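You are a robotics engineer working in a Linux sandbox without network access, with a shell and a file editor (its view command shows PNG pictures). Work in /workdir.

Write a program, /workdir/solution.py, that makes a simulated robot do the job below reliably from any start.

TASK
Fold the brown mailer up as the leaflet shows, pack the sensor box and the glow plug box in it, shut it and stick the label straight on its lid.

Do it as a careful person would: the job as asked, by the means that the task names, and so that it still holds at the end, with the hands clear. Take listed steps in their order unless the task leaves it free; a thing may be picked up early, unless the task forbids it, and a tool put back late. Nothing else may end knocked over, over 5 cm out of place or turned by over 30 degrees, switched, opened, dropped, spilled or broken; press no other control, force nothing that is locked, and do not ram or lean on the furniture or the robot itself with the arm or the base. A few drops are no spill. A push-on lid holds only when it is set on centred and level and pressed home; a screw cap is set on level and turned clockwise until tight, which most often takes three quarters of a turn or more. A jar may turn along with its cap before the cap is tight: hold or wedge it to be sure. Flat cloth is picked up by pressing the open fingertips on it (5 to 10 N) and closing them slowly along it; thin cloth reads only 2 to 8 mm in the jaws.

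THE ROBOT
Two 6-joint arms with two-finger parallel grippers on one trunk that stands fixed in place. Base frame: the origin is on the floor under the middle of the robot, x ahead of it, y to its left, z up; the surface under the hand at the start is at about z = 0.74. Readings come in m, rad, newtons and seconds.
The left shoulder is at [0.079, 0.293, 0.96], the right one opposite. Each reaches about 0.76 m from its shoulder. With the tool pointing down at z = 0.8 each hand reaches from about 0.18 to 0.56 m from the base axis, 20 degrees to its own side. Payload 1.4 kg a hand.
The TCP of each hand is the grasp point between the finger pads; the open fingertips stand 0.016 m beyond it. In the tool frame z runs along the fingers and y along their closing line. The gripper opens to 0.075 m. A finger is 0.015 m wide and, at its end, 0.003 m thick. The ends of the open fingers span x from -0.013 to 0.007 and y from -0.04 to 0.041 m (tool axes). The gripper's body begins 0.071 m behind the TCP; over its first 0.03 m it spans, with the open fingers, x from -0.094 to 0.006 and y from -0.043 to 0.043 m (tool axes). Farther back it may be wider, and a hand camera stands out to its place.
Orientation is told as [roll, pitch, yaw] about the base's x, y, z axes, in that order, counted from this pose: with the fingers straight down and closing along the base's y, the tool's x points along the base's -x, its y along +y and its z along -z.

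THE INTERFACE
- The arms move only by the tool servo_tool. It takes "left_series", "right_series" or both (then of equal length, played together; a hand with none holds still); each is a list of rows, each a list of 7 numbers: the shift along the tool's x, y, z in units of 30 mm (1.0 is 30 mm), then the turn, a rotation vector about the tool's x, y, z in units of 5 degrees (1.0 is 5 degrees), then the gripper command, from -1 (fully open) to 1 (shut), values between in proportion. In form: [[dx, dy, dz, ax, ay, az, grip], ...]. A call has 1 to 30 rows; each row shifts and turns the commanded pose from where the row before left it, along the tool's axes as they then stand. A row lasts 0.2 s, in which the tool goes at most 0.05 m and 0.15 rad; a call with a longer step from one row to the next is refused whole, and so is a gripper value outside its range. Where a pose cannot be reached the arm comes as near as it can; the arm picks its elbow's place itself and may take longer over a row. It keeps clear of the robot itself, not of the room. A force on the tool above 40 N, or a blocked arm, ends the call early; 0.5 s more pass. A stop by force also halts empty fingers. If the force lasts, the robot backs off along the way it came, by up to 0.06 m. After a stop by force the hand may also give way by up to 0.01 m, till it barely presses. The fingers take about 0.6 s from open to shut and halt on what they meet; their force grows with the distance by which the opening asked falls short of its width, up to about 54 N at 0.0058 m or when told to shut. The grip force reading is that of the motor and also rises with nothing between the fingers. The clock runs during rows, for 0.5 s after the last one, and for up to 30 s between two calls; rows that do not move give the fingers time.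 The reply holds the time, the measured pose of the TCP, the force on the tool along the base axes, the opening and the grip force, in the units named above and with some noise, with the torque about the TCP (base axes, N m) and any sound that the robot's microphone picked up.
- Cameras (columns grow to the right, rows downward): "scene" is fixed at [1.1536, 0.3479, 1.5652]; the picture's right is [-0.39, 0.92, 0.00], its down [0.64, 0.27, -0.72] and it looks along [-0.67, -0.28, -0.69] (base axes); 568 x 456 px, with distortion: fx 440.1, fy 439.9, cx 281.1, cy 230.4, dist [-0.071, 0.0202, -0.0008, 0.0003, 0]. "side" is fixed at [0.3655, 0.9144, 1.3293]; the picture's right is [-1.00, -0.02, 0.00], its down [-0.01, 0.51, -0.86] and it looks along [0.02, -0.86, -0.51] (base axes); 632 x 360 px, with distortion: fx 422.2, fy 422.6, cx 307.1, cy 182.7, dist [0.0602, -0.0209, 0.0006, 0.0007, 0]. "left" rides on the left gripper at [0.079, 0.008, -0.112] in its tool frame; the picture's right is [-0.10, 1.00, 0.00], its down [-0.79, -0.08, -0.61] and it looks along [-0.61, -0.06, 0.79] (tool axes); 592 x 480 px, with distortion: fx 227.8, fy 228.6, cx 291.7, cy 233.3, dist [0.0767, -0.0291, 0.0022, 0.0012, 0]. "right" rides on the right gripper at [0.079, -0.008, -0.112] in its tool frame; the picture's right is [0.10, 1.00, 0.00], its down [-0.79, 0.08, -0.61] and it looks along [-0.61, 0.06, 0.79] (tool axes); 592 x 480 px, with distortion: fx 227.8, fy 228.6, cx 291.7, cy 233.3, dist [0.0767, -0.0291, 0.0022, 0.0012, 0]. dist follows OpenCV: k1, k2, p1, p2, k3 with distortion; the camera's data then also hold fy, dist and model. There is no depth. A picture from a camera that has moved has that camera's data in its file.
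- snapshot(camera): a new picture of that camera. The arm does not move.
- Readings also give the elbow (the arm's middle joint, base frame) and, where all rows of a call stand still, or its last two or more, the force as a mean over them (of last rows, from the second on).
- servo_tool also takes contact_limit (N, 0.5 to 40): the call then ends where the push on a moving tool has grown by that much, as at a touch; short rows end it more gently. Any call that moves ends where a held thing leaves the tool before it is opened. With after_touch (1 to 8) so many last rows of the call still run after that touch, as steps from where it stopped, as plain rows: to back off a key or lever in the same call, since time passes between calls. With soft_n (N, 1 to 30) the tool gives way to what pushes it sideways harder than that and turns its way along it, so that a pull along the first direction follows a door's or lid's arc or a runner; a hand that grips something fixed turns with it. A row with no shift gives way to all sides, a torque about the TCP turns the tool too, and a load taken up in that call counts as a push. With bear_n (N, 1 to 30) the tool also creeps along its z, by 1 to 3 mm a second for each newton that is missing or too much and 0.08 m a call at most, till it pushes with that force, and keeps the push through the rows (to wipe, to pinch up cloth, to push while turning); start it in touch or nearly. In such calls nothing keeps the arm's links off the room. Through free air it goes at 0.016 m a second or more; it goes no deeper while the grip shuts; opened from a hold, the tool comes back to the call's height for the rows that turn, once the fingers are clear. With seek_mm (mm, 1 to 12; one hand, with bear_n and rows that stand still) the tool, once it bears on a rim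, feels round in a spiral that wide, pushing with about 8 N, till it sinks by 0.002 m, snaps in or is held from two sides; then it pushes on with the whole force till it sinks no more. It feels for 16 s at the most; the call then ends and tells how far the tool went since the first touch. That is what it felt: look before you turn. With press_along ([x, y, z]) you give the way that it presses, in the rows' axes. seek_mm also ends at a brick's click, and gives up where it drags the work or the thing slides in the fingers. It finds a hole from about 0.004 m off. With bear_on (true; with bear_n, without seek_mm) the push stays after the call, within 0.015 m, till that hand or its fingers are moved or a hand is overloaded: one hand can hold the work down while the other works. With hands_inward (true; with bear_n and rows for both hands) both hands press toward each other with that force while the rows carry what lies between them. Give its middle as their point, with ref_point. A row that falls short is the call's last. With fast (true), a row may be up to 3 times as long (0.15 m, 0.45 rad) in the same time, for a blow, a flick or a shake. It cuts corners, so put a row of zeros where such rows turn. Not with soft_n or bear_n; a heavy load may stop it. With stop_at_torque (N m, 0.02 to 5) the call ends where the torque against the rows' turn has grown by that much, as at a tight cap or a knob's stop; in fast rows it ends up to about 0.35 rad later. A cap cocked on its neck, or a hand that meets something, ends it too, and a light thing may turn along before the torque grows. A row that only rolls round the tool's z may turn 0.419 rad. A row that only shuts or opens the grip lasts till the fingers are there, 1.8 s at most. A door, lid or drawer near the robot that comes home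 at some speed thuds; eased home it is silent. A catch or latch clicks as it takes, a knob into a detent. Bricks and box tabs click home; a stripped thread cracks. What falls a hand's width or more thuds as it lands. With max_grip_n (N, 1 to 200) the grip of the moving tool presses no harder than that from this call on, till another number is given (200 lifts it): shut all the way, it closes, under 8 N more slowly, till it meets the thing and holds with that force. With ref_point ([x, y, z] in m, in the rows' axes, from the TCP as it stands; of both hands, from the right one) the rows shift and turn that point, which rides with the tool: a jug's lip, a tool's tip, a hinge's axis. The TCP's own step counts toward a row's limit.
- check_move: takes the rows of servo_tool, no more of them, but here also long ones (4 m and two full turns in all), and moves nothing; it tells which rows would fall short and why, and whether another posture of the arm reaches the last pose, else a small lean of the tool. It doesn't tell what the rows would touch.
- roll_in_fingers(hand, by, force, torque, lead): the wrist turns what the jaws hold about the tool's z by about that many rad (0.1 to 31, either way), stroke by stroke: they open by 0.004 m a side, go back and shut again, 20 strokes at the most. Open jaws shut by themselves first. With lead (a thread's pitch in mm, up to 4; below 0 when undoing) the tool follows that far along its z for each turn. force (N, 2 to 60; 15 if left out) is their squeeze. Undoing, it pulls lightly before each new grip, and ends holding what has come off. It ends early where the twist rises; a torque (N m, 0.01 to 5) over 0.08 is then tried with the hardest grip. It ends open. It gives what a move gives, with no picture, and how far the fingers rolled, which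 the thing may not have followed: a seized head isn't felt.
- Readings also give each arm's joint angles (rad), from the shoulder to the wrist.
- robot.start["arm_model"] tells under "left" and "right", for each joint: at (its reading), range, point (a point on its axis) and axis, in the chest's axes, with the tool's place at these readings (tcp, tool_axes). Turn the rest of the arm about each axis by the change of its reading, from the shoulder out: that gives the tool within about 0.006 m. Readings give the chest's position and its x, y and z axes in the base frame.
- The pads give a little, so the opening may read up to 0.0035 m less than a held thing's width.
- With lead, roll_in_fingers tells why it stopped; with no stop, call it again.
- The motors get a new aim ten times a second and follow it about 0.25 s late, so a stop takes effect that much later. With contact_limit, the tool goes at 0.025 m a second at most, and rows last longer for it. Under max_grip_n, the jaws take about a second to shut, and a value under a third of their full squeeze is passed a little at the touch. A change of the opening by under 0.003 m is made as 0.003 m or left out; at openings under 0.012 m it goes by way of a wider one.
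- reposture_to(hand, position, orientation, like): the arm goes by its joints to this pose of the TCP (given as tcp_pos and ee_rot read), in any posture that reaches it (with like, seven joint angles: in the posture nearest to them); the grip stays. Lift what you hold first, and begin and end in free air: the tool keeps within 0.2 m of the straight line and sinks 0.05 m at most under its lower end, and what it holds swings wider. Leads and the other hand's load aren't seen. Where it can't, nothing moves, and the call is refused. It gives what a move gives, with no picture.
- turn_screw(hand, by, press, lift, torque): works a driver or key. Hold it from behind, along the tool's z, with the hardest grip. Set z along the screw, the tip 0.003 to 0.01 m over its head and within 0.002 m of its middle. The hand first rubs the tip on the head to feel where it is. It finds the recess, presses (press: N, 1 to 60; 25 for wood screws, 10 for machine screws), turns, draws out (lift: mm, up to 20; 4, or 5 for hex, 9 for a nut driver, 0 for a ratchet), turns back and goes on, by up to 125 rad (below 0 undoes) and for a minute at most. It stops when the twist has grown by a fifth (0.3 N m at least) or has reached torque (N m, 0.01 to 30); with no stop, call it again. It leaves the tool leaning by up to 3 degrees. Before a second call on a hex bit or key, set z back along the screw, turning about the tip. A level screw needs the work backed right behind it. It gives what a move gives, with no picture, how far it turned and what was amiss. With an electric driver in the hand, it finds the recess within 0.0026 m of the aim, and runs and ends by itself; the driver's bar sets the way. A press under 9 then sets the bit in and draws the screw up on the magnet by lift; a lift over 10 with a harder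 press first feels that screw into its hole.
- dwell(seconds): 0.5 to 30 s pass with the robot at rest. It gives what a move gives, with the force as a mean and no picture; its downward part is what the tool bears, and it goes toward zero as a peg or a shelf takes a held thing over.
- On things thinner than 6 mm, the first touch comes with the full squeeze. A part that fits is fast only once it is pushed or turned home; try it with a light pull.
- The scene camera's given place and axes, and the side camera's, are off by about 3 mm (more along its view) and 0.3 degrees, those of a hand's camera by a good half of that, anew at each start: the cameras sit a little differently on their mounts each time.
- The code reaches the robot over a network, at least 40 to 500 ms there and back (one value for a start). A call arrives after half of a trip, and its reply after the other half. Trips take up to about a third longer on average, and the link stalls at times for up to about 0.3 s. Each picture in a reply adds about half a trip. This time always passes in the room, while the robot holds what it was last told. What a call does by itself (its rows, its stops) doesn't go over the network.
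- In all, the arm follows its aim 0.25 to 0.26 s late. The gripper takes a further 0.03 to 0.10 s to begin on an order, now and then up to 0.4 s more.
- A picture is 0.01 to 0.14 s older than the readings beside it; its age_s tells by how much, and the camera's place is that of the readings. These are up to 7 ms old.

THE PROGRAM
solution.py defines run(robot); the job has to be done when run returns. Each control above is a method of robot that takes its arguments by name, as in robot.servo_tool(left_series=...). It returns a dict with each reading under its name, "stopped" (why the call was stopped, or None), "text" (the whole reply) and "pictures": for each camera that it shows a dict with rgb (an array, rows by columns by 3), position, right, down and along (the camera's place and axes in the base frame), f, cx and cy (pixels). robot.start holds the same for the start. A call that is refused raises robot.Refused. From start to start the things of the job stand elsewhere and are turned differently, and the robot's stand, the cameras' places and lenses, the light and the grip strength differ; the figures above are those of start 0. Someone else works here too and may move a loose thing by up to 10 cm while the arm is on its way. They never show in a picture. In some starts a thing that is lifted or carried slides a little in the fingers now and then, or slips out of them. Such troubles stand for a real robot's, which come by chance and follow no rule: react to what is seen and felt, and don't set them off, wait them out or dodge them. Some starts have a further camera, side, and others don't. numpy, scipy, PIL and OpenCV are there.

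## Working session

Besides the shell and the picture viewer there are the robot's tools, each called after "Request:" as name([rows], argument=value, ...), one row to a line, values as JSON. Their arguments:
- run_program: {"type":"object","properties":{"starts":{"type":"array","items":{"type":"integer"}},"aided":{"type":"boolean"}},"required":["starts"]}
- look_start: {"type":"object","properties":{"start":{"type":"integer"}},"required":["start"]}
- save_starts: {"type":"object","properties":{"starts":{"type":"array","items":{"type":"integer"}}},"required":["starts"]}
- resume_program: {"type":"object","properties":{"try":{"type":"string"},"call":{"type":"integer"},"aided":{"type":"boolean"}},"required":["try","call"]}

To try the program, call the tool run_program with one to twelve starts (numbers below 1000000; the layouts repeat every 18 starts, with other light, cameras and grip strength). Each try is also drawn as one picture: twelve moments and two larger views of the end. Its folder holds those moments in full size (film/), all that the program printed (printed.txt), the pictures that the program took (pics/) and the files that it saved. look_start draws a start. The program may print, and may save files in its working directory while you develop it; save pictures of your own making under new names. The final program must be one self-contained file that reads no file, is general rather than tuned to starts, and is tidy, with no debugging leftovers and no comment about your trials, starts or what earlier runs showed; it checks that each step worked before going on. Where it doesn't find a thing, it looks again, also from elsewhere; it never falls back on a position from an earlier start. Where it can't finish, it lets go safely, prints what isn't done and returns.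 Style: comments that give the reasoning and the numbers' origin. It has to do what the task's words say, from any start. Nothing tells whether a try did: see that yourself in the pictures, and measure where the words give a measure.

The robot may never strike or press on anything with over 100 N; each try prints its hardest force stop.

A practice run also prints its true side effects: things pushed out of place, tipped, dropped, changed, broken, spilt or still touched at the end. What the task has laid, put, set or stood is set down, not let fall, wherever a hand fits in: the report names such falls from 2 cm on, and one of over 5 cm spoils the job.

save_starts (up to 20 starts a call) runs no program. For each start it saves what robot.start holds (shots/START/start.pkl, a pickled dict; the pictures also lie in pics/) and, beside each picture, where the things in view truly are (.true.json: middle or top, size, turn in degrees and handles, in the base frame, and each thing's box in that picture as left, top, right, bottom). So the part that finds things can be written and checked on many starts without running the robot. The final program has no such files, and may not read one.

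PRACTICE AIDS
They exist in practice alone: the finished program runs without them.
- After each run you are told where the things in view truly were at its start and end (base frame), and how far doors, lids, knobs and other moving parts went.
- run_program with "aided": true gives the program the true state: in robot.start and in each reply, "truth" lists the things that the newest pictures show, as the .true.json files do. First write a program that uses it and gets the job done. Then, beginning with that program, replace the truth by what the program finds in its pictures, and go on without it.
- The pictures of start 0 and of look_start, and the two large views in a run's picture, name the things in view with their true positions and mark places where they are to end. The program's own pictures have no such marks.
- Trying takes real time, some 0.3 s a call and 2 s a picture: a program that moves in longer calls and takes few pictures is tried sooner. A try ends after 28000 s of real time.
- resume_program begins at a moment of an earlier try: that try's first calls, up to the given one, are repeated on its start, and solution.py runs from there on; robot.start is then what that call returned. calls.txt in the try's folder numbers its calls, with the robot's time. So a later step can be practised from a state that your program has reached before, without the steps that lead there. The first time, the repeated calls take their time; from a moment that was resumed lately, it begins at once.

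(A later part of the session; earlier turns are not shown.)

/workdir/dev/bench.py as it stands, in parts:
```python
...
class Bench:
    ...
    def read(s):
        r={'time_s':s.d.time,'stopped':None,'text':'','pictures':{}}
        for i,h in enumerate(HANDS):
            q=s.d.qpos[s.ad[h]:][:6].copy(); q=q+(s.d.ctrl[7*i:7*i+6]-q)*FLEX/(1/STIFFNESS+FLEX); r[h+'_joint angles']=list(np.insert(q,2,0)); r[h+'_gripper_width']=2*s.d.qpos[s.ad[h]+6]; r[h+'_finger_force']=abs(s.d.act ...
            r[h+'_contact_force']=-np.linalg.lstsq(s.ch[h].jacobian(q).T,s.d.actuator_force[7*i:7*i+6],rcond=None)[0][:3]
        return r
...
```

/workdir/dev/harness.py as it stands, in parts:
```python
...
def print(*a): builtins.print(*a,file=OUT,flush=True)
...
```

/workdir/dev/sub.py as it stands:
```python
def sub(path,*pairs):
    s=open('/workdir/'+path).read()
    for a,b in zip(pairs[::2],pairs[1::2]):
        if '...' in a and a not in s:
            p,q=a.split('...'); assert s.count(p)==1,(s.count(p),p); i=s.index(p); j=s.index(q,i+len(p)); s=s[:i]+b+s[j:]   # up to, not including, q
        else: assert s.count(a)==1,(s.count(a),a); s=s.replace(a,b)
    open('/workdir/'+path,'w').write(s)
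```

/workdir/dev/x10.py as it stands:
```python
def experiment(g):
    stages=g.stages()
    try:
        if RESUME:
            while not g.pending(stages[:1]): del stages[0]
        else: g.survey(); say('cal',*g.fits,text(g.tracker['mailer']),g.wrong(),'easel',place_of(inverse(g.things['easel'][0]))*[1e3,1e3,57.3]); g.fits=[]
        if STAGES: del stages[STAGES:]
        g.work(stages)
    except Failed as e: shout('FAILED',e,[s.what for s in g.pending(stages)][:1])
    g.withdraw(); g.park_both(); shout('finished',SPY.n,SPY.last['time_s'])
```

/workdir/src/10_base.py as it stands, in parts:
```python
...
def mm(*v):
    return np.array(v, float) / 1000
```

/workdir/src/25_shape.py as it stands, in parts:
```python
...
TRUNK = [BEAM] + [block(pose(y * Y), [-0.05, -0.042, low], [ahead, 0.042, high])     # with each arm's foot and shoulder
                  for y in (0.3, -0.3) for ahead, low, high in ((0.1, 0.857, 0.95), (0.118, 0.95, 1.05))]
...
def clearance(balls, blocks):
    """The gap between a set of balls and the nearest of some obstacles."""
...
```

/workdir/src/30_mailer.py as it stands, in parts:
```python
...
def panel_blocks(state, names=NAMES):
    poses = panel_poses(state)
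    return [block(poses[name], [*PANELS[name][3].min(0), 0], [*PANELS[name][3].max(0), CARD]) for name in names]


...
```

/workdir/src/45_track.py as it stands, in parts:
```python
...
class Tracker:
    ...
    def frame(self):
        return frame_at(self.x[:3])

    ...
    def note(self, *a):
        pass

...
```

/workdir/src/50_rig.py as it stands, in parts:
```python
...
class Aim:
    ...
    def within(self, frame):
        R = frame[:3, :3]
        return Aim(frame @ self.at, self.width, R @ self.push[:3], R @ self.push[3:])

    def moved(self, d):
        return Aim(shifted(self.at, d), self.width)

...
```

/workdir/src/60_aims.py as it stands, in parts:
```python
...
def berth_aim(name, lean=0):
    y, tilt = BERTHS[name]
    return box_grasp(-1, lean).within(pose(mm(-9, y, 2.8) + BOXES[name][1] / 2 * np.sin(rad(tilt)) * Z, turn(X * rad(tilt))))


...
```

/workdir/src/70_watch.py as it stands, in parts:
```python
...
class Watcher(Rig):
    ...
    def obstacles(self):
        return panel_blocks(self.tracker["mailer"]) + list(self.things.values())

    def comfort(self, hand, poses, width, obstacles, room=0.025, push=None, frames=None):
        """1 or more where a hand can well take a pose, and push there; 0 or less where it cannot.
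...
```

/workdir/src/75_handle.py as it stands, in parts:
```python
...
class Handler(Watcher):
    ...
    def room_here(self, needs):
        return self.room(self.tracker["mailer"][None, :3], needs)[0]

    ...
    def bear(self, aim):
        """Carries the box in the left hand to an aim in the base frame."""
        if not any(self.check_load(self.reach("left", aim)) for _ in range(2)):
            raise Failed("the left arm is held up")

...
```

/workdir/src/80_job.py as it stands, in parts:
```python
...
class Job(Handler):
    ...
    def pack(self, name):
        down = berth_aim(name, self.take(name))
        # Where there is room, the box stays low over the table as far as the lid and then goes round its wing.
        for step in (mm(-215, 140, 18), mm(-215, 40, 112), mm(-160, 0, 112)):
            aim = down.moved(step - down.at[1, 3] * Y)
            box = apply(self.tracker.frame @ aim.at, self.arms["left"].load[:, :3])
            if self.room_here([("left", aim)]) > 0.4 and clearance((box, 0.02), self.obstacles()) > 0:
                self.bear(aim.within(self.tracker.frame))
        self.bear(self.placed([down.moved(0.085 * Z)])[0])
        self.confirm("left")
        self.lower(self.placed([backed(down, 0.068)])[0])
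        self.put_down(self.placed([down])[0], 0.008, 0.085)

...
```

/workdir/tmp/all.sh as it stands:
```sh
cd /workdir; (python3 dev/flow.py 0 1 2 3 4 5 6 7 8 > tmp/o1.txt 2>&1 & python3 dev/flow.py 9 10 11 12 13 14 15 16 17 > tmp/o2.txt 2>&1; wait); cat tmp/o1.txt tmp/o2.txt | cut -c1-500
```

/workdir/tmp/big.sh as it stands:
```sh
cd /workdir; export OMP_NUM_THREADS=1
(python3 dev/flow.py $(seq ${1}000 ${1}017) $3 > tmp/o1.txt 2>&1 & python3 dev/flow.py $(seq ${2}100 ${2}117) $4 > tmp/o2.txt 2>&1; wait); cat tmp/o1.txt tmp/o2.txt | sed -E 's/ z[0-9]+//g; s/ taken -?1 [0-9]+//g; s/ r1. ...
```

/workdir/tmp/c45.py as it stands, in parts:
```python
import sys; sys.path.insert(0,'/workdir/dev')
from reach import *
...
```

```bash
cd /workdir && cat > tmp/e.py <<'EOF'
import sys; sys.path.insert(0,'/workdir/dev')
from sub import sub
sub('src/80_job.py','''            return min(1, self.comfort("right", taking...    def take_label''','''            there = self.comfort("right", taking, 0.03, panel_blocks(self.tracker["mailer"])).min()
            return min(1, there) + 0.4 * max(here, 0) - np.interp(abs(way[0]), [0, 30, 40], [0, 0.1, 0.45])

        return max(product((0, 15, -15, 30, -30, 40, -40), (1, -1)), key=score)

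''')
EOF
python3 tmp/e.py; export OMP_NUM_THREADS=1; sh tmp/all.sh 2>&1 | sed -E 's/ z[0-9]+//g; s/ r1.30//g; s/^([0-9]+) .*\|(frbe|frfe|rrw)/\1 \2/' | cut -c1-260
```

```text
0 frbe 450 0 -105 |pgpb 375 20 -55 taken -1 10 |bt 400 120 -85 r0.98 |sl 387 60 -105 (0, 1)
1 frfe 500 120 -110 |pgpb 437 120 -40 |pgpb 437 120 -40 taken -1 10 |bt 400 120 -85 r0.98 |sl 387 60 -105 (30, 1)
2 frbe 462 60 -105 |pgpb 400 60 -50 taken -1 10 |bt 400 120 -85 r0.98 |sl 387 60 -105 |llsol 412 40 -65 (30, -1)
3 rrw 412 200 -105 r0.77 |pgpb 400 140 -40 |pgpb 400 140 -40 taken 1 30 |bt 362 140 -80 r0.94 |sl 375 60 -105 |llsol 375 40 -75 (-30, 1)
4 frbe 425 140 -100 r1.16 |pgpb 400 100 -45 |bt 400 120 -85 r0.98 |sl 387 60 -105 |llsol 412 40 -65 (30, -1)
5 frbe 462 80 -105 r1.29 |pgpb 412 80 -45 |bt 400 120 -85 r0.98 |sl 387 60 -105 |llsol 412 40 -65 (-30, 1)
6 rrw 450 140 -110 r1.26 |pgpb 437 120 -40 |pgpb 437 120 -40 taken -1 10 |bt 387 180 -90 r1.21 |frw 375 140 -75 r1.15 |sl 375 60 -105 |llsol 412 40 -55 no no |llsol 412 40 -55 (0, -1)
7 rrw 437 160 -110 r0.84 |pgpb 437 120 -40 |pgpb 437 120 -40 taken -1 10 |bt 350 180 -95 r0.87 |flw 350 -40 -90 r1.16 (0, 1)
8 frbe 462 60 -105 |pgpb 400 60 -50 taken -1 10 |bt 400 120 -85 r0.98 |sl 387 60 -105 |llsol 412 40 -55 (0, -1)
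9 frfe 500 100 -110 |pgpb 437 120 -40 |pgpb 437 120 -40 |bt 400 120 -85 r0.98 |sl 387 60 -105 (0, 1)
10 frbe 450 0 -105 |pgpb 375 20 -55 taken -1 10 |bt 400 120 -85 r0.98 |sl 387 60 -105 |llsol 412 40 -55 (0, -1)
11 frbe 425 160 -100 r1.12 |pgpb 400 140 -40 taken -1 10 |bt 400 120 -85 r0.98 |sl 387 60 -105 |llsol 387 20 -80 (-30, 1)
12 frbe 425 120 -100 r1.19 |pgpb 400 100 -45 taken -1 10 |bt 400 120 -85 r0.98 |sl 387 60 -105 |llsol 412 40 -55 (0, -1)
13 frfe 500 80 -110 |pgpb 412 80 -45 |pgpb 412 80 -45 taken -1 10 |bt 400 120 -85 r0.98 |sl 387 60 -105 |llsol 412 40 -55 no no |llsol 412 40 -55 (0, -1)
14 rrw 412 200 -105 r0.62 |pgpb 400 140 -40 taken -1 10 |bt 350 200 -85 r1.19 |frw 375 160 -75 r0.97 |sl 375 60 -105 (0, 1)
15 rrw 475 120 -115 r1.23 |pgpb 437 120 -40 |pgpb 437 120 -40 taken -1 10 |bt 400 120 -85 r0.98 |sl 387 60 -105 |llsol 412 40 -65 (30, -1)
16 frbe 462 80 -105 r1.29 |pgpb 400 60 -50 taken -1 10 |bt 400 120 -85 r0.98 |sl 387 60 -105 |llsol 387 40 -75 (-30, 1)
17 frbe 462 80 -105 r1.29 |pgpb 400 60 -50 taken -1 10 |bt 400 120 -85 r0.98 |sl 387 60 -105 |llsol 412 40 -65 no no |llsol 412 40 -65 (30, -1)
```

```bash
cd /workdir && cat src/45_track.py src/90_run.py
```

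```text
# ------------------------------------------------------------------ following the mailer

GOOD_FIT, POOR_FIT = 0.75, 0.5     # shares of the outline; a right model finds 0.8 to 0.95 of it, a wrong one under 0.4
SURE = 6.0                         # a crease counts as seen when its spread is under so many degrees
SWING = {"front": (0, 150), "back": (0, 130), "lid": (-45, 100), "tuck": (-45, 120), "ear": (-45, 130),
         "wing": (-30, 140), "outer": (0, 92), "top": (0, 100), "inner": (-6, 110)}


def twist_pose(T, twist):
    """T shifted by twist[:3] and turned in place by twist[3:]."""
    return pose(T[:3, 3] + twist[:3], turn(twist[3:]) @ T[:3, :3])


class Tracker:
    """One Kalman filter for the mailer, both arms' errors and the fixed cameras' errors.

    The mailer's outline is known, so each picture of it both finds the mailer and
    calibrates the camera that took it, and with a hand camera the arm.
    """

    def __init__(self, chains):
        self.chains = chains
        spreads = {"mailer": np.r_[0.1, 0.1, 1.0, np.full(len(CREASES), 1e-3)]}
        spreads.update({hand: ARM_SPREAD for hand in HANDS})
        spreads.update({camera: np.r_[[0.004] * 3, [rad(0.3)] * 3] for camera in ("scene", "side")})
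        ends = np.cumsum([len(s) for s in spreads.values()])
        self.part = {key: slice(end - len(s), end) for (key, s), end in zip(spreads.items(), ends)}
        self.x = np.zeros(ends[-1])
        self.cov = np.diag(np.concatenate(list(spreads.values())) ** 2)
        self.locked = set()     # creases that cannot move

    def __getitem__(self, key):
        return self.x[self.part[key]]

    @property
    def frame(self):
        return frame_at(self.x[:3])

    @property
    def frames(self):
        return np.array(list(panel_poses(self["mailer"]).values()))

    def angle(self, crease):
        return deg(self.x[3 + CREASES.index(crease)])

    def doubt(self, crease):
        i = 3 + CREASES.index(crease)
        return deg(np.sqrt(self.cov[i, i]))

    def _forget(self, i, value, spread):
        self.x[i] = value
        self.cov[i, :] = self.cov[:, i] = 0
        self.cov[i, i] = spread ** 2

    def expect(self, crease, angle, spread=12):
        """Start afresh on a crease that has been worked on (degrees)."""
        self._forget(3 + CREASES.index(crease), rad(angle), rad(spread))

    def lock(self, crease, angle):
        self.expect(crease, angle, 0.5)
        self.locked.add(crease)

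    def expect_place(self, place, spread):
        """Start afresh on x, y and yaw; the spread holds 0.14 m from the middle as well."""
        for i, s in enumerate((spread, spread, spread / 0.14)):
            self._forget(i, place[i], s)

    def loosen(self, spread, degrees):
        """The mailer may have slid by about this much, and what stands up may have swung."""
        swing = [degrees * (frame[2, 2] < 0.998 and name not in self.locked) for name, frame in zip(CREASES, self.frames[1:])]
        part = self.part["mailer"]
        self.cov[part, part] += np.diag(np.r_[spread, spread, spread / 0.14, rad(swing)]) ** 2

    # -------------------------------------------------------------- the cameras

    def camera_pose(self, view, error):
        if view.camera not in HANDS:
            return twist_pose(view.read, error)
        chain = self.chains[view.camera]
        seat = inverse(chain.tip(view.joints)) @ view.read
        return chain.tip(view.joints - view.bend, error) @ twist_pose(seat, np.r_[error[19:22], error[16:19]])

    def place(self, view):
        view.pose = twist_pose(self.camera_pose(view, self[view.camera]), view.jitter)

    def _camera_slope(self, view):
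        """How the camera's pose changes with each of its error terms."""
        error = self[view.camera]
        T = self.camera_pose(view, error)
        moved = [self.camera_pose(view, error + 1e-5 * e) for e in np.eye(len(error))]
        return np.array([np.r_[M[:3, 3] - T[:3, 3], turn_of(M[:3, :3] @ T[:3, :3].T)] for M in moved]).T / 1e-5

    # -------------------------------------------------------------- fine fitting

    @staticmethod
    def _slopes(view, frames, P, n, owner):
        """Change of each point's pixel along n with the mailer's state and with the camera's pose."""
        g = ((view.project(P + 1e-5 * np.eye(3)[:, None]) - view.project(P)) * n).sum(-1).T / 1e-5
        moment = np.cross(P, g)
        columns = [g[:, 0], g[:, 1], (moment - np.cross(frames[0, :3, 3], g))[:, 2]]
        for i, (name, frame) in enumerate(zip(CREASES, frames[1:])):
            point, axis = apply(frame, PANELS[name][1]), frame[:3, :3] @ PANELS[name][2]
            columns.append((moment @ axis - g @ np.cross(axis, point)) * ANCESTRY[owner, i])
        return np.array(columns).T, -np.c_[g, moment - np.cross(view.eye, g)]

    def update(self, views):
        """Fits everything to the outline in these pictures, searching ever fewer pixels round by round.

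        Returns the share of the expected outline that was found in place.
        """
        prior, size = self.x.copy(), len(self.x)
        slopes = [self._camera_slope(view) for view in views]
        spread = np.diag(np.concatenate([np.zeros(size)] + [view.play ** 2 for view in views]))
        spread[:size, :size] = self.cov
        known = inverse(spread)
        for view in views:
            view.jitter = np.zeros(6)
            self.place(view)
        for most in (30, 18, 11, 7, 4, 3):
            frames, found = self.frames, []
            for k, (view, slope) in enumerate(zip(views, slopes)):
                P, n, owner = silhouette(view, frames)
                by_mailer, by_camera = self._slopes(view, frames, P, n, owner)
                J = np.zeros((len(P), len(spread)))
                J[:, self.part["mailer"]] = by_mailer
                J[:, self.part[view.camera]] = by_camera @ slope
                J[:, size + 6 * k:][:, :6] = by_camera
                reach = np.minimum(most, 2.5 + 2.5 * np.sqrt(((J @ spread) * J).sum(1)))
                found.append((J, reach, *find_edges(view, P, n, reach)))
            J, reach, offset, good = (np.concatenate(part) for part in zip(*found))
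            away = np.concatenate([self.x - prior] + [view.jitter for view in views])
            rest = offset
            for _ in range(4):
                # Neighbouring points share their errors, so each counts as 1.2 px, not its true 0.3 px.
                weight = good / (1 + (rest / np.maximum(0.7, reach / 4)) ** 2) / np.maximum(1.2, reach / 3) ** 2
                normal = (J.T * weight) @ J + known
                step = np.linalg.solve(normal, (J.T * weight) @ offset - known @ away)
                rest = offset - J @ step
            self.x += step[:size]
            for view, jitter in zip(views, step[size:].reshape(-1, 6)):
                view.jitter = view.jitter + jitter
                self.place(view)
        self.cov = inverse(normal)[:size, :size]
        return (good & (np.abs(rest) < 2)).sum() / (len(good) + 3)

    # -------------------------------------------------------------- coarse searching

    def sweep(self, views, crease):
        """Tries all angles of a crease against the pictures and takes the best; tells whether that was news."""
        i, frames, now, doubt = CREASES.index(crease), self.frames, self.angle(crease), self.doubt(crease)
        low, high = SWING[crease.split()[-1]]
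        change = 3.0 * np.arange(min(0, (low - now) // 3), max(0, (high - now) // 3) + 1)
        point, axis = apply(frames[i + 1], PANELS[crease][1]), frames[i + 1, :3, :3] @ PANELS[crease][2]
        motions = np.array([about(point, axis * a) for a in rad(change)])
        guesses = np.where(ANCESTRY[:, i, None, None], motions[:, None] @ frames, frames)
        possible = (apply(guesses[:, i + 1], OUTLINES[crease])[..., 2].min(1) > TABLE - 0.003) | (change == 0)
        change, guesses = change[possible], guesses[possible]
        # It takes little to overrule what a hand should have done, and much for a crease that none has touched.
        score = sum(evidence(view, guesses, ANCESTRY[:, i]) for view in views)
        belief = score - np.minimum(0.5 * (change / max(doubt, 3)) ** 2, 3 if doubt > SURE else 15)
        best = np.argmax(belief)
        lead = score[best] - score[np.abs(change - change[best]) > 10].max(initial=-99)
        self.note(crease, now, now + change[best], lead, doubt)
        news = abs(change[best]) > 7
        if news or doubt > SURE:
            self.expect(crease, now + change[best], 3.5 if lead > 2 else 12)
        return news

    def note(self, *a):
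        pass

    def search(self, views, places, count):
        """From the best of these places, slides and turns the model until it lies on brown in all pictures."""
        points = apply(inverse(self.frame), carried(self.frames, FACE_OWNER, FACE_PLACE))[::4]

        def score(places):
            P, total = apply(frame_at(places), points), 0
            for view in views:
                uv = view.project(P)
                total = total + (view.shows(P, uv) * view.pick(view.card, uv).clip(max=0.2)).sum(1)
            return total

        found, scores, around = [], score(places), grid_of(*[[0, -1, 1]] * 3) * [1, 1, 8]
        for _ in range(3 * count):
            place = places[np.argmax(scores)]
            scores[way_length(way_between(place, places)) < 0.05] = -np.inf
            for step in 0.016 * 0.75 ** np.arange(9):
                near = score(place + step * around)
                place = place + step * around[np.argmax(near)]
            if all(way_length(way_between(place, other)) > 0.012 for _, other in found):
                found.append((near.max(), place))
        return [place for _, place in sorted(found, key=lambda pair: -pair[0])[:count]]

    def _fit(self, views):
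        """Sweeps and fine fits in turn; returns the share of the outline found, the state and its covariance."""
        x, cov = self.x.copy(), self.cov
        unsure = [3 + i for i, crease in enumerate(CREASES) if self.doubt(crease) > SURE]
        if unsure and self.update(views) > POOR_FIT:    # a sweep needs the rest of the model within 2 mm
            self.x[unsure] = x[unsure]
            x = self.x
        self.x, self.cov = x, cov
        for view in views:
            self.place(view)
        for i in unsure:
            self.sweep(views, CREASES[i - 3])
        kept = (0,)
        for _ in range(3):
            fit = self.update(views)
            if fit < kept[0] - 0.04:                    # the last sweep has misled
                break
            kept = fit, self.x.copy(), self.cov.copy()
            if len(views) == 1 or fit < 0.35 or not any([self.sweep(views, crease) for crease in CREASES if crease not in self.locked]):
                break
        return kept

    def follow(self, views, places=None, enough=POOR_FIT):
        """Brings the model up to date, searching these places if it is not where it should be.

        Returns the share of its outline that was found; if that is not enough, nothing is changed."""
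        x, cov = self.x.copy(), self.cov.copy()
        best = self._fit(views)
        if places is not None and (best[0] < GOOD_FIT or cov[0, 0] > 0.01 ** 2):
            self.x = x.copy()
            for view in views:
                view.jitter = np.zeros(6)
                self.place(view)
            for place in self.search(views, places, 3):
                self.x, self.cov = x.copy(), cov.copy()
                self.expect_place(place, 0.006)
                best = max(best, self._fit(views), key=lambda result: result[0])
                if best[0] > GOOD_FIT:
                    break
        self.x, self.cov = best[1:] if best[0] > enough else (x, cov)
        for view in views:
            self.place(view)
        return best[0]


def run(robot):
    job = Job(robot)
    stages = job.stages()
    try:
        job.survey()
        job.work(stages)
    except (Failed, robot.Refused) as trouble:
        print(f"Stopping: {trouble}.")
        print("Not done: " + "; ".join(step.what for step in job.pending(stages) if not step.eases) + ".")
    finally:
        with suppress(robot.Refused):
            job.withdraw()
            job.park_both()
```

```bash
cd /workdir && export OMP_NUM_THREADS=1; for c in "587 588" "659 660" "705 706" "772 773"; do python3 tmp/c42.py 070_start111 $c 2>&1 | cut -c1-300 | tail -n +2 | head -12; done
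```

```text
Traceback (most recent call last):
  File "/workdir/tmp/c42.py", line 15, in <module>
    while not [s for s in g.pending(st[:1]) if 'moving' not in s.what and not s.done()]: del st[0]
                                                                              ~~~~~~^^
  File "/workdir/src/80_job.py", line 398, in <lambda>
    Step("making room for the second box", self.push_forward, lambda: self.packed["glow plug box"][1] < -0.019, eases=True,
                                                                      ~~~~~~~~~~~^^^^^^^^^^^^^^^^^
KeyError: 'glow plug box'
Traceback (most recent call last):
  File "/workdir/tmp/c42.py", line 15, in <module>
    while not [s for s in g.pending(st[:1]) if 'moving' not in s.what and not s.done()]: del st[0]
                                                                              ~~~~~~^^
  File "/workdir/src/80_job.py", line 398, in <lambda>
    Step("making room for the second box", self.push_forward, lambda: self.packed["glow plug box"][1] < -0.019, eases=True,
                                                                      ~~~~~~~~~~~^^^^^^^^^^^^^^^^^
KeyError: 'glow plug box'
Traceback (most recent call last):
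  File "/workdir/tmp/c42.py", line 15, in <module>
    while not [s for s in g.pending(st[:1]) if 'moving' not in s.what and not s.done()]: del st[0]
                                                                              ~~~~~~^^
  File "/workdir/src/80_job.py", line 398, in <lambda>
    Step("making room for the second box", self.push_forward, lambda: self.packed["glow plug box"][1] < -0.019, eases=True,
                                                                      ~~~~~~~~~~~^^^^^^^^^^^^^^^^^
KeyError: 'glow plug box'
packing the sensor box [ 0.36  0.04 -0.77]
[1.3, 1.3]
 taken 1 30 z277
```

```bash
cd /workdir && export OMP_NUM_THREADS=1; sed -i "s/if 'moving' not in s.what and not s.done()\]/if 'moving' not in s.what]/" tmp/c42.py; cat >> tmp/c42.py <<'EOF'
for step in (mm(-215, 140, 18), mm(-215, 40, 112), mm(-160, 0, 112)):
    aim=berth_aim('glow plug box').moved(step); print(round(g.room_here([('left',aim)]),2),(g.tracker.frame@aim.at)[:3,3],end=' ')
print()
EOF
for c in "587 588" "659 660" "705 706" "772 773"; do python3 tmp/c42.py 070_start111 $c 2>&1 | cut -c1-300 | tail -n +2 | head -12; done
```

```text
packing the glow plug box [ 0.37  0.18 -0.61]
[1.3, 1.3]
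the left hand finds no free way
 z24
1.3 [0.27 0.43 0.77] 0.65 [0.21 0.34 0.86] 0.54 [0.23 0.28 0.86] 
packing the glow plug box [ 0.41  0.14 -0.35]
[0.22, 0.22]
the left hand finds no free way
 |pgpb 362.5 100 ] -30 r1.30 z23
0.95 [0.24 0.33 0.77] -1.03 [0.19 0.24 0.86] 1.09 [0.22 0.18 0.86] 
packing the glow plug box [ 0.36  0.1  -0.53]
[0.24, 0.24]
 |pgpb 362.5 40 ] -45 r1.30 z23 z143 z295 z118
1.3 [0.3  0.3  0.77] 0.62 [0.23 0.22 0.86] 1.3 [0.24 0.16 0.86] 
packing the sensor box [ 0.36  0.04 -0.77]
[1.3, 1.3]
 taken 1 30 z277
1.3 [0.3  0.3  0.77] 0.72 [0.23 0.23 0.86] 1.3 [0.24 0.16 0.86] 
```

```bash
cd /workdir && cat > tmp/e.py <<'EOF'
import sys; sys.path.insert(0,'/workdir/dev')
from sub import sub
sub('src/80_job.py','''clearance((box, 0.02), self.obstacles()) > 0:
                self.bear(aim.within(self.tracker.frame))
''','''clearance((box, 0.02), self.obstacles()) > 0 and clearance((box, 0.035), TRUNK) > 0:
                with suppress(Blocked):
                    self.bear(aim.within(self.tracker.frame))
''')
EOF
python3 tmp/e.py; export OMP_NUM_THREADS=1; for c in "587 588" "659 660" "705 706" "772 773"; do python3 tmp/c42.py 070_start111 $c 2>&1 | cut -c1-300 | tail -n +3 | head -12; done; cat tmp/o1.txt tmp/o2.txt | sed -E 's/^([0-9]+) .*\|pgpb/\1/; s/\|bt.*//'
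```

```text
[1.3, 1.3]
 z24 z273
1.3 [0.27 0.43 0.77] 0.65 [0.21 0.34 0.86] 0.54 [0.23 0.28 0.86] 
[0.22, 0.22]
 |pgpb 362.5 100 ] -30 r1.30 z23 z350
0.95 [0.24 0.33 0.77] -1.03 [0.19 0.24 0.86] 1.09 [0.22 0.18 0.86] 
[0.24, 0.24]
 |pgpb 362.5 40 ] -45 r1.30 z23 z218 z118
1.3 [0.3  0.3  0.77] 0.62 [0.23 0.22 0.86] 1.3 [0.24 0.16 0.86] 
[1.3, 1.3]
 taken 1 30 z277
1.3 [0.3  0.3  0.77] 0.72 [0.23 0.23 0.86] 1.3 [0.24 0.16 0.86] 
0 375 20 -55 r1.30 z23 z142 z118 z118 taken -1 10 z27 z171 z121 z121 
1 437 120 -40 r1.30 taken -1 10 z48 z142 z117 z118 z27 z146 z121 z121 
2 400 60 -50 r1.30 z23 z142 z118 z118 taken -1 10 z27 z146 z121 z121 
3 400 140 -40 r1.30 z23 z142 z217 z217 taken 1 30 z28 z146 z121 z121 
4 400 100 -45 r1.30 z48 z142 z167 z118 z27 z146 z121 z121 
5 412 80 -45 r1.30 z48 z142 z118 z118 z27 z146 z121 z121 
6 437 120 -40 r1.30 z23 z142 z118 z118 taken -1 10 z27 z171 z121 z121 
7 437 120 -40 r1.30 z23 z142 z118 z118 taken -1 10 z27 z171 z121 z121 
8 400 60 -50 r1.30 z23 z142 z118 z118 taken -1 10 z27 z171 z121 z121 
9 437 120 -40 r1.30 z48 z142 z118 z118 z27 z146 z121 z121 
10 375 20 -55 r1.30 z23 z142 z118 z118 taken -1 10 z27 z171 z121 z121 
11 400 140 -40 r1.30 taken -1 10 z49 z142 z117 z301 z27 z146 z121 z121 
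12 400 100 -45 r1.30 z23 z142 z167 z118 taken -1 10 z27 z146 z121 z121 
13 412 80 -45 r1.30 z23 z142 z118 z118 taken -1 10 z27 z146 z121 z121 
14 400 140 -40 r1.30 z23 z142 z296 z218 taken -1 10 z27 z146 z121 z121 
15 437 120 -40 r1.30 z23 z142 z118 z118 taken -1 10 z27 z146 z121 z121 
16 400 60 -50 r1.30 z23 z142 z118 z118 taken -1 10 z27 z146 z121 z121 
17 400 60 -50 r1.30 z23 z142 z118 z118 taken -1 10 z27 z171 z121 z121 
```

```bash
cd /workdir && for d in shots/*; do ls $d/pics | grep -q side.png || echo -n "$d "; done; echo; cat > tmp/e.py <<'EOF'
import sys; sys.path.insert(0,'/workdir/dev')
from sub import sub
sub('src/45_track.py','''        self.note(crease, now, now + change[best], lead, doubt)
''','','''    def note(self, *a):
        pass

''','')
EOF
python3 tmp/e.py; cat src/47_things.py
```

```text
# ------------------------------------------------------------------ finding the other things
# Each rating runs from -1 to 1 over a picture whose light and warmth count from the table's.

def dark(view):
    return np.minimum((-view.light - 0.55) / 0.2, -view.card).clip(-1, 1)


def housing(view):
    """The feeder is dark, but the label covers a third of it."""
    return dark(view).clip(-0.3)


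def paper(view):
    return np.minimum((view.light + 0.6) / 0.2, -view.card).clip(-1, 1)


def printed(view):
    """The leaflet's drawings: pale brown patches close to white. Its margins and its back are blank."""
    size = np.ones((15, 15), np.uint8) if view.camera in HANDS else np.ones((9, 9), np.uint8)
    return np.minimum(cv2.dilate(view.warmth, size) / 0.05 - 2, cv2.dilate(paper(view), size)).clip(-0.2, 1)


def carton(view, tint, least):
    """A box's colour, of which glare leaves a third; its black stripe says nothing against it, and white print little."""
    colour = tint * np.interp(view.light, [-0.8, 0], [1, 3]) - least
    return np.maximum(colour.clip(-0.4, 1), 0.5 * dark(view) - 0.5)


def blue(view):
    return carton(view, np.minimum(-view.warmth, -view.green - view.warmth * 2 / 3) / 0.15, 1.7)


def green(view):
    return carton(view, np.minimum(view.green - view.warmth / 3, view.green + view.warmth / 2) / 0.08, 1.3)


def table_top(view):
    """Paler than the floor, or covered by card."""
    return np.maximum((view.light + 0.45) / 0.15, view.card).clip(-1, 1)


class Shape:
    """A block as the cameras know it: points that show its colour, and points along its edges."""

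    def __init__(self, size, rating, least=0.62, lean=0, step=0.006):
        self.size, self.rating, self.least, self.step = size, rating, least, step
        self.seat = pose(R=turn(Y * rad(lean))) @ pose(size[2] / 2 * Z)
        self.radius = np.linalg.norm(size[:2]) / 2
        self.body = grid_of(*[np.linspace(-0.4, 0.4, 5) * s if s > 0.025 else [0.3 * s] for s in size])
        edges = []
        for along, a, b in (np.roll(np.eye(3), i, 0) for i in range(3)):
            count = int(14 * (size @ along) / size.max())
            for t, i, j in grid_of((np.arange(count) + 0.5) / max(count, 1) - 0.5, [-1, 1], [-1, 1]):
                edges.append([size * (t * along + (i * a + j * b) / 2), along, i * a, j * b])
        self.points, self.along, *self.faces = np.swapaxes(edges, 0, 1)

    def block(self, frame):
        return block(frame, self.size * [-0.5, -0.5, 0], self.size * [0.5, 0.5, 1])

    def _colour(self, view, rating, frames):
        """The mean rating of the body's points, and the share of them that is in sight."""
        P = apply(frames, self.body)
        uv = view.project(P)
        seen = view.shows(P, uv)
        return np.array([(seen * view.pick(rating, uv)).mean(1), seen.mean(1)])

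    def _beside(self, view, rating, frames):
        """How much of the same colour there is 2 cm from the block's foot, on the sides in sight."""
        out = np.repeat([X, -X, Y, -Y], 3, 0)
        foot = self.size * ((out - Z) / 2 + np.cross(Z, out) * np.tile([[-0.4], [0], [0.4]], (4, 1))) + 0.02 * out
        P = apply(frames, foot)
        uv, facing = view.project(P), ((apply(inverse(frames), [view.eye]) - foot) * out).sum(-1) > 0
        return (facing * view.shows(P, uv) * view.pick(rating, uv).clip(0)).sum(1) / np.maximum(1, facing.sum(1))

    def _edges(self, view, frames, tolerance):
        P, to_eye = apply(frames, self.points), apply(inverse(frames), [view.eye]) - self.points
        uv, n = view.across(P, self.along @ np.swapaxes(frames[:, :3, :3], 1, 2))
        facing = np.any([(to_eye * face).sum(-1) > 0 for face in self.faces], 0)
        seen = (facing & view.shows(P, uv)) / facing.sum(1, keepdims=True)
        strength = view.edge_strength(uv, n, tolerance * view.focal[0] / np.linalg.norm(to_eye, axis=-1))
        return np.array([(seen * np.interp(strength, [0.005, 0.05, 0.4], [-0.3, 0.6, 1.3])).sum(1), seen.sum(1)])

    def find(self, views, places, ground=np.eye(4)):
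        """The block's frame if the pictures show it near one of these places; ground moves the table's plane."""
        ratings, around = [self.rating(view) for view in views], grid_of(*[[0, -1, 1, -2, 2, -3, 3]] * 3) / [1, 1, self.radius]

        def rate(places, tolerance, weights):
            frames = ground @ frame_at(places) @ self.seat
            return (np.tensordot(weights, [self._colour(*pair, frames) for pair in zip(views, ratings)], 1),
                    np.tensordot(weights, [self._edges(view, frames, tolerance) for view in views], 1))

        frames = ground @ frame_at(places) @ self.seat
        standing_out = sum(self._colour(*pair, frames)[0] - 1.3 * self._beside(*pair, frames) for pair in zip(views, ratings))
        likely = np.argsort(-standing_out)[:800]
        places, scores = places[likely], 0.5 * standing_out[likely] + rate(places[likely], 1.3 * self.step, np.ones(len(views)))[1][0]
        best = (-np.inf, None)
        for _ in range(3):
            place = places[np.argmax(scores)]
            scores[np.linalg.norm((places - place) * [1, 1, self.radius], axis=1) < 4 * self.step] = -np.inf
            # The cameras disagree by some mm, so the one that sees the thing largest has the say.
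            weights = np.array([view.focal[0] / gap(view.pose, ground @ frame_at(place))[0] / 400 for view in views]) ** 2
            for step in self.step / np.array([1, 3, 10]):
                near = place + step * around
                body, edges = rate(near, 0.6 * step, weights)
                i = np.argmax(0.5 * body[0] + edges[0])
                place = near[i]
            body, edges = (part[..., 0].T for part in rate(place[None], 0.4 * self.step, np.eye(len(views))))
            match, seen = 0.5 * body[0] + edges[0], edges[1]
            self.note = [*getattr(self, "note", []), np.r_[body[0].max(), match.sum() / (seen.sum() + 1e-9), (match / (seen + 1e-9))[seen > 0.8].min(initial=9), seen.sum(), place]]
            # One far camera is too little for a small thing; and none with a free view may show the place empty.
            witnesses = {view.camera for view, agrees in zip(views, (seen > 0.45) & (match > 0.3 * seen)) if agrees}
            if (len(witnesses) + len(witnesses & set(HANDS)) > (self.radius < 0.1) and body[0].max() > 0.1
                    and match.sum() > self.least * seen.sum() and np.all(match[seen > 0.8] > 0.08)):
                best = max(best, (match.sum(), ground @ frame_at(place)), key=lambda found: found[0])
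            if scores.max() <= 0:
                break
        return best[1]


SHAPES = {"glow plug box": Shape(BOXES["glow plug box"], blue), "sensor box": Shape(BOXES["sensor box"], green),
          "feeder": Shape(mm(120, 118, 75), housing, 0.55), "label": Shape(mm(56, 80, 0), paper, 0.9),
          "easel": Shape(mm(0, 420, 297), printed, 0.5, lean=27, step=0.012)}
LABEL_ON_FEEDER = pose(mm(0, -43, 75))
# Where each is looked for: the part of the table within the arms' reach, and behind it for the leaflet.
HAUNTS = {name: grid_of(np.arange(0.22, 0.78, 0.016), np.arange(-0.2, 0.68, 0.016), rad(np.arange(0, 180, 20))) for name in BOXES}
HAUNTS["feeder"] = grid_of(np.arange(0.24, 0.7, 0.02), np.arange(-0.64, -0.05, 0.02), rad(np.arange(0, 90, 15)))
HAUNTS["easel"] = grid_of(np.arange(0.55, 0.9, 0.02), np.arange(-0.4, 0.41, 0.025), rad(np.arange(-30, 31, 6)))
HAUNTS["mailer"] = grid_of(np.arange(0.2, 0.65, 0.04), np.arange(-0.26, 0.36, 0.04), rad(np.arange(-180, 180, 20)))
```

Request:
save_starts(starts=[128,135,138,141])

```text
shots/128: start.pkl, pics/000_scene.true.json, pics/000_right.true.json, pics/000_left.true.json, pics/000_side.true.json
shots/135: start.pkl, pics/000_scene.true.json, pics/000_right.true.json, pics/000_left.true.json, pics/000_side.true.json
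shots/138: start.pkl, pics/000_scene.true.json, pics/000_right.true.json, pics/000_left.true.json, pics/000_side.true.json
shots/141: start.pkl, pics/000_scene.true.json, pics/000_right.true.json, pics/000_left.true.json, pics/000_side.true.json
```

```bash
cd /workdir && python3 - <<'EOF'
import re
s=open('src/47_things.py').read(); s2=re.sub(r' *self\.note = .*\n','',s); assert s!=s2; open('src/47_things.py','w').write(s2)
EOF
export OMP_NUM_THREADS=1; sh tmp/big.sh 3 4 | cut -c1-420; NOSIDE="128 135 138 141" python3 dev/build.py dev/x10.py && wc -l solution.py && cp -r src bak/src072
```

```text
Still running in the background as job /tmp/bash_jobs.1000/704c0e4e3618 (pid 11927).
```

```bash
cat /tmp/bash_jobs.1000/704c0e4e3618/stdout /tmp/bash_jobs.1000/704c0e4e3618/stderr; cd /workdir; cat tmp/o1.txt tmp/o2.txt | grep -c calls
```

```text
3012 546 calls 932s cpu 53  |lffe 387 0 -30 |lffe 387 0 -30 |lffe 387 0 -30 |lrife 475 80 -70 |frbe 425 120 -100 r1.19 KICK TROUBLE[rolling the right wall attempt>roll_wall>drive>move>move_both>play>play>check_room |rrw 450 120 -100 |pgpb 400 100 -45 |bt 400 120 -85 r0.98 |sl 387 60 -105 |llsol 412 40 -55 (15, -1)
3014 534 calls 931s cpu 54 {('feeder', 'right', 'rtbw', 'raise_back>let_go>move>move_both>play', -42): 7, ('feeder', 'right', 'rtfw', 'settle><genexpr>>drag>drag>go>reach>travel>play', -42): 7} |lffe 387 40 -35 r1.18 |lffe 387 40 -35 r1.18 |rbw 375 40 -35 r0.94 |rfw 400 120 -40 KICK |llife 487 60 -70 r1.29 |frfe 500 160 -110 |rrw 412 200 -105 r0.62 |pgpb 400 140 -40 |pgpb 400 140 -40 |bt 350 200 -85 r1.19 |frw 375 16
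resume []
2745 solution.py
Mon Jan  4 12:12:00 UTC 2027
36
```

```bash
cd /workdir; cat tmp/o1.txt tmp/o2.txt | grep -c FAIL
```

```text
0
```

Request:
run_program(starts=[114,119,128,129,130,132,133,135,136,138,140,141], aided=true)

```text
start 114: the program ran to its end; ended at 1455 s after 1010 calls; force stops 0; side effects: none; picture: runs/073_start114/film.png
truly, at the start (base frame, m): brown mailer middle [0.544, 0.076, 0.741], turned 35.0 degrees; sensor box middle [0.696, 0.415, 0.75], turned 102.0 degrees; brown mailer inside top [0.542, 0.08, 0.743], turned 35.0 degrees; glow plug box middle [0.434, 0.455, 0.749], turned -153.0 degrees; label middle [0.419, -0.304, 0.815], turned -55.0 degrees; brown mailer tuck flap middle [0.396, 0.285, 0.741], turned to -0.0 degrees (shut 90.0, open 0.0); brown mailer lid middle [0.444, 0.218, 0.741], turned to -0.0 degrees (shut 90.0, open 0.0); brown mailer left lid wing middle [0.357, 0.156, 0.741], turned to 0.0 degrees (shut 90.0, open 0.0); brown mailer right lid wing middle [0.531, 0.28, 0.741], turned to 0.0 degrees (shut 90.0, open 0.0); brown mailer left inner wall middle [0.381, -0.039, 0.741], turned to 0.0 degrees (shut 90.0, open 0.0); brown mailer back wall middle [0.494, 0.148, 0.741], turned to -0.0 degrees (shut 90.0, open 0.0); brown mailer left wall top middle [0.411, -0.018, 0.741], turned to 0.0 degrees (shut 90.0, open 0.0); brown mailer left back ear middle [0.402, 0.081, 0.741], turned to 0.0 degrees (shut 90.0, open 0.0); brown mailer left outer wall middle [0.441, 0.003, 0.741], turned to -0.0 degrees (shut 90.0, open 0.0); brown mailer right back ear middle [0.587, 0.213, 0.741], turned to 0.0 degrees (shut 90.0, open 0.0); brown mailer left front ear middle [0.501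, -0.06, 0.741], turned to -0.0 degrees (shut 90.0, open 0.0)
truly, at the end (base frame, m): brown mailer middle [0.384, 0.067, 0.741], turned -34.0 degrees; label middle [0.403, 0.055, 0.808], turned -34.0 degrees; label feeder middle [0.454, -0.279, 0.777], turned -54.0 degrees; brown mailer left wall top middle [0.31, 0.118, 0.809], turned to 80.5 degrees (shut 90.0, open 0.0); brown mailer left outer wall middle [0.307, 0.12, 0.775], turned to 89.7 degrees (shut 90.0, open 0.0); brown mailer left inner wall middle [0.313, 0.116, 0.777], turned to 98.8 degrees (shut 90.0, open 0.0); brown mailer back wall middle [0.414, 0.111, 0.775], turned to 91.1 degrees (shut 90.0, open 0.0); brown mailer lid middle [0.385, 0.068, 0.806], turned to 91.5 degrees (shut 90.0, open 0.0); brown mailer tuck flap middle [0.355, 0.025, 0.774], turned to 88.1 degrees (shut 90.0, open 0.0); brown mailer front wall middle [0.354, 0.022, 0.775], turned to 89.3 degrees (shut 90.0, open 0.0); brown mailer right wall top middle [0.459, 0.017, 0.809], turned to 84.3 degrees (shut 90.0, open 0.0); brown mailer right lid wing middle [0.451, 0.024, 0.782], turned to 96.4 degrees (shut 90.0, open 0.0); brown mailer right inner wall middle [0.456, 0.019, 0.776], turned to 95.1 degrees (shut 90.0, open 0.0); brown mailer right outer wall middle [0.462, 0.015, 0.775], turned to 89.6 degrees (shut 90.0, open 0.0)
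truly, parts that move: brown mailer tuck flap turns from 90 (shut) to 0 (open) degrees: -0 at the start, -0 to 115 on the way, 88.1 at the end; brown mailer lid turns from 90 (shut) to 0 (open) degrees: -0 at the start, -20.9 to 91.5 on the way, 91.5 at the end; brown mailer left lid wing turns from 90 (shut) to 0 (open) degrees: 0 at the start, 0 to 164.4 on the way, 97.8 at the end; brown mailer right lid wing turns from 90 (shut) to 0 (open) degrees: 0 at the start, -5.6 to 162.2 on the way, 96.4 at the end; brown mailer left inner wall turns from 90 (shut) to 0 (open) degrees: 0 at the start, -0.1 to 111.7 on the way, 98.8 at the end; brown mailer back wall turns from 90 (shut) to 0 (open) degrees: -0 at the start, -0 to 144.4 on the way, 91.1 at the end; brown mailer left wall top turns from 90 (shut) to 0 (open) degrees: 0 at the start, -0.3 to 92.6 on the way, 80.5 at the end; brown mailer left back ear turns from 90 (shut) to 0 (open) degrees: 0 at the start, -21.8 to 143.9 on the way, 89.5 at the end
label on lid None
label on lid [22.  -0.6  0. ]
finished 1010 1454.8

start 119: the program ran to its end; ended at 1395 s after 984 calls; force stops 0; side effects: none; picture: runs/073_start119/film.png
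truly, at the start (base frame, m): brown mailer middle [0.445, 0.05, 0.741], turned 165.0 degrees; sensor box middle [0.4, 0.471, 0.75], turned 146.0 degrees; brown mailer inside top [0.444, 0.046, 0.743], turned 165.0 degrees; glow plug box middle [0.451, 0.336, 0.749], turned -86.0 degrees; label middle [0.321, -0.332, 0.815], turned -101.0 degrees; brown mailer right back ear middle [0.313, -0.005, 0.741], turned to 0.0 degrees (shut 90.0, open 0.0); brown mailer right lid wing middle [0.298, -0.091, 0.741], turned to 0.0 degrees (shut 90.0, open 0.0); brown mailer right front ear middle [0.357, 0.162, 0.741], turned to -0.0 degrees (shut 90.0, open 0.0); brown mailer right wall top middle [0.287, 0.091, 0.741], turned to 0.0 degrees (shut 90.0, open 0.0); brown mailer right outer wall middle [0.322, 0.082, 0.741], turned to -0.0 degrees (shut 90.0, open 0.0); brown mailer right inner wall middle [0.252, 0.101, 0.741], turned to 0.0 degrees (shut 90.0, open 0.0); brown mailer lid middle [0.401, -0.118, 0.741], turned to -0.0 degrees (shut 90.0, open 0.0); brown mailer back wall middle [0.423, -0.035, 0.741], turned to -0.0 degrees (shut 90.0, open 0.0); brown mailer front wall middle [0.467, 0.134, 0.741], turned to 0.0 degrees (shut 90.0, open 0.0); brown mailer tuck flap middle [0.38, -0.198, 0.741], turned to -0.0 degrees (shut 90.0, open 0.0); brown mailer left lid wing middle [0.504, -0.145, 0.741], turned to 0.0 degrees (shut 90.0, open 0.0)
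truly, at the end (base frame, m): label middle [0.36, 0.014, 0.808], turned -72.0 degrees; label feeder middle [0.363, -0.341, 0.777], turned -101.0 degrees; brown mailer left wall top middle [0.326, 0.116, 0.809], turned to 80.0 degrees (shut 90.0, open 0.0); brown mailer left outer wall middle [0.325, 0.119, 0.775], turned to 89.7 degrees (shut 90.0, open 0.0); brown mailer left inner wall middle [0.327, 0.112, 0.777], turned to 99.3 degrees (shut 90.0, open 0.0); brown mailer left lid wing middle [0.331, 0.105, 0.782], turned to 97.6 degrees (shut 90.0, open 0.0); brown mailer right wall top middle [0.378, -0.057, 0.809], turned to 82.3 degrees (shut 90.0, open 0.0); brown mailer right outer wall middle [0.379, -0.06, 0.775], turned to 89.6 degrees (shut 90.0, open 0.0); brown mailer right inner wall middle [0.377, -0.054, 0.776], turned to 97.0 degrees (shut 90.0, open 0.0); brown mailer lid middle [0.352, 0.029, 0.806], turned to 91.4 degrees (shut 90.0, open 0.0); brown mailer right lid wing middle [0.376, -0.046, 0.782], turned to 97.1 degrees (shut 90.0, open 0.0); brown mailer back wall middle [0.403, 0.044, 0.775], turned to 91.1 degrees (shut 90.0, open 0.0); brown mailer tuck flap middle [0.303, 0.014, 0.774], turned to 88.2 degrees (shut 90.0, open 0.0); brown mailer front wall middle [0.3, 0.014, 0.775], turned to 89.3 degrees (shut 90.0, open 0.0)
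truly, parts that move: brown mailer right back ear turns from 90 (shut) to 0 (open) degrees: 0 at the start, -12.1 to 140.1 on the way, 89.5 at the end; brown mailer right lid wing turns from 90 (shut) to 0 (open) degrees: 0 at the start, -6.8 to 163.6 on the way, 97.1 at the end; brown mailer right front ear turns from 90 (shut) to 0 (open) degrees: -0 at the start, -40.8 to 146.2 on the way, 89.5 at the end; brown mailer right wall top turns from 90 (shut) to 0 (open) degrees: 0 at the start, -0.3 to 99 on the way, 82.3 at the end; brown mailer right outer wall turns from 90 (shut) to 0 (open) degrees: -0 at the start, -0.1 to 90.4 on the way, 89.6 at the end; brown mailer right inner wall turns from 90 (shut) to 0 (open) degrees: 0 at the start, -0.2 to 100.7 on the way, 97 at the end; brown mailer lid turns from 90 (shut) to 0 (open) degrees: -0 at the start, -20.7 to 91.5 on the way, 91.4 at the end; brown mailer back wall turns from 90 (shut) to 0 (open) degrees: -0 at the start, -0 to 145.8 on the way, 91.1 at the end
label on lid None
label on lid [17.6  4.   0.3]
finished 984 1394.7

start 128: the program ran to its end; ended at 1349 s after 889 calls; force stops 0; side effects: none; picture: runs/073_start128/film.png
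truly, at the start (base frame, m): brown mailer middle [0.432, -0.097, 0.741], turned -69.0 degrees; sensor box middle [0.385, 0.259, 0.75], turned -134.0 degrees; brown mailer inside top [0.436, -0.096, 0.743], turned -69.0 degrees; glow plug box middle [0.503, 0.13, 0.749], turned -135.0 degrees; label middle [0.332, -0.433, 0.815], turned -103.0 degrees; brown mailer left inner wall middle [0.362, 0.09, 0.741], turned to 0.0 degrees (shut 90.0, open 0.0); brown mailer left wall top middle [0.375, 0.056, 0.741], turned to 0.0 degrees (shut 90.0, open 0.0); brown mailer right front ear middle [0.392, -0.234, 0.741], turned to -0.0 degrees (shut 90.0, open 0.0); brown mailer front wall middle [0.351, -0.128, 0.741], turned to 0.0 degrees (shut 90.0, open 0.0); brown mailer left outer wall middle [0.388, 0.022, 0.741], turned to -0.0 degrees (shut 90.0, open 0.0); brown mailer left front ear middle [0.312, -0.021, 0.741], turned to -0.0 degrees (shut 90.0, open 0.0); brown mailer right outer wall middle [0.477, -0.216, 0.741], turned to -0.0 degrees (shut 90.0, open 0.0); brown mailer left back ear middle [0.473, 0.04, 0.741], turned to 0.0 degrees (shut 90.0, open 0.0); brown mailer right wall top middle [0.49, -0.251, 0.741], turned to 0.0 degrees (shut 90.0, open 0.0); brown mailer right inner wall middle [0.503, -0.285, 0.741], turned to 0.0 degrees (shut 90.0, open 0.0); label feeder middle [0.374, -0.443, 0.777], turned -103.0 degrees
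truly, at the end (base frame, m): brown mailer middle [0.374, 0.019, 0.741], turned -59.0 degrees; sensor box middle [0.389, 0.035, 0.753], turned 120.0 degrees; brown mailer inside top [0.378, 0.021, 0.743], turned -59.0 degrees; glow plug box middle [0.346, 0.014, 0.752], turned 121.0 degrees; label middle [0.388, 0.002, 0.808], turned -60.0 degrees; label feeder middle [0.374, -0.443, 0.777], turned -103.0 degrees; brown mailer left wall top middle [0.328, 0.097, 0.809], turned to 77.7 degrees (shut 90.0, open 0.0); brown mailer left back ear middle [0.353, 0.112, 0.773], turned to 89.5 degrees (shut 90.0, open 0.0); brown mailer left outer wall middle [0.326, 0.099, 0.775], turned to 89.7 degrees (shut 90.0, open 0.0); brown mailer left inner wall middle [0.33, 0.093, 0.777], turned to 101.6 degrees (shut 90.0, open 0.0); brown mailer left lid wing middle [0.334, 0.088, 0.782], turned to 95.2 degrees (shut 90.0, open 0.0); brown mailer left front ear middle [0.302, 0.081, 0.774], turned to 89.5 degrees (shut 90.0, open 0.0); brown mailer right front ear middle [0.395, -0.074, 0.774], turned to 89.5 degrees (shut 90.0, open 0.0); brown mailer right wall top middle [0.421, -0.058, 0.809], turned to 85.0 degrees (shut 90.0, open 0.0); brown mailer right outer wall middle [0.422, -0.061, 0.775], turned to 89.6 degrees (shut 90.0, open 0.0); brown mailer right inner wall middle [0.419, -0.055, 0.776], turned to 94.3 degrees (shut 90.0, open 0.0)
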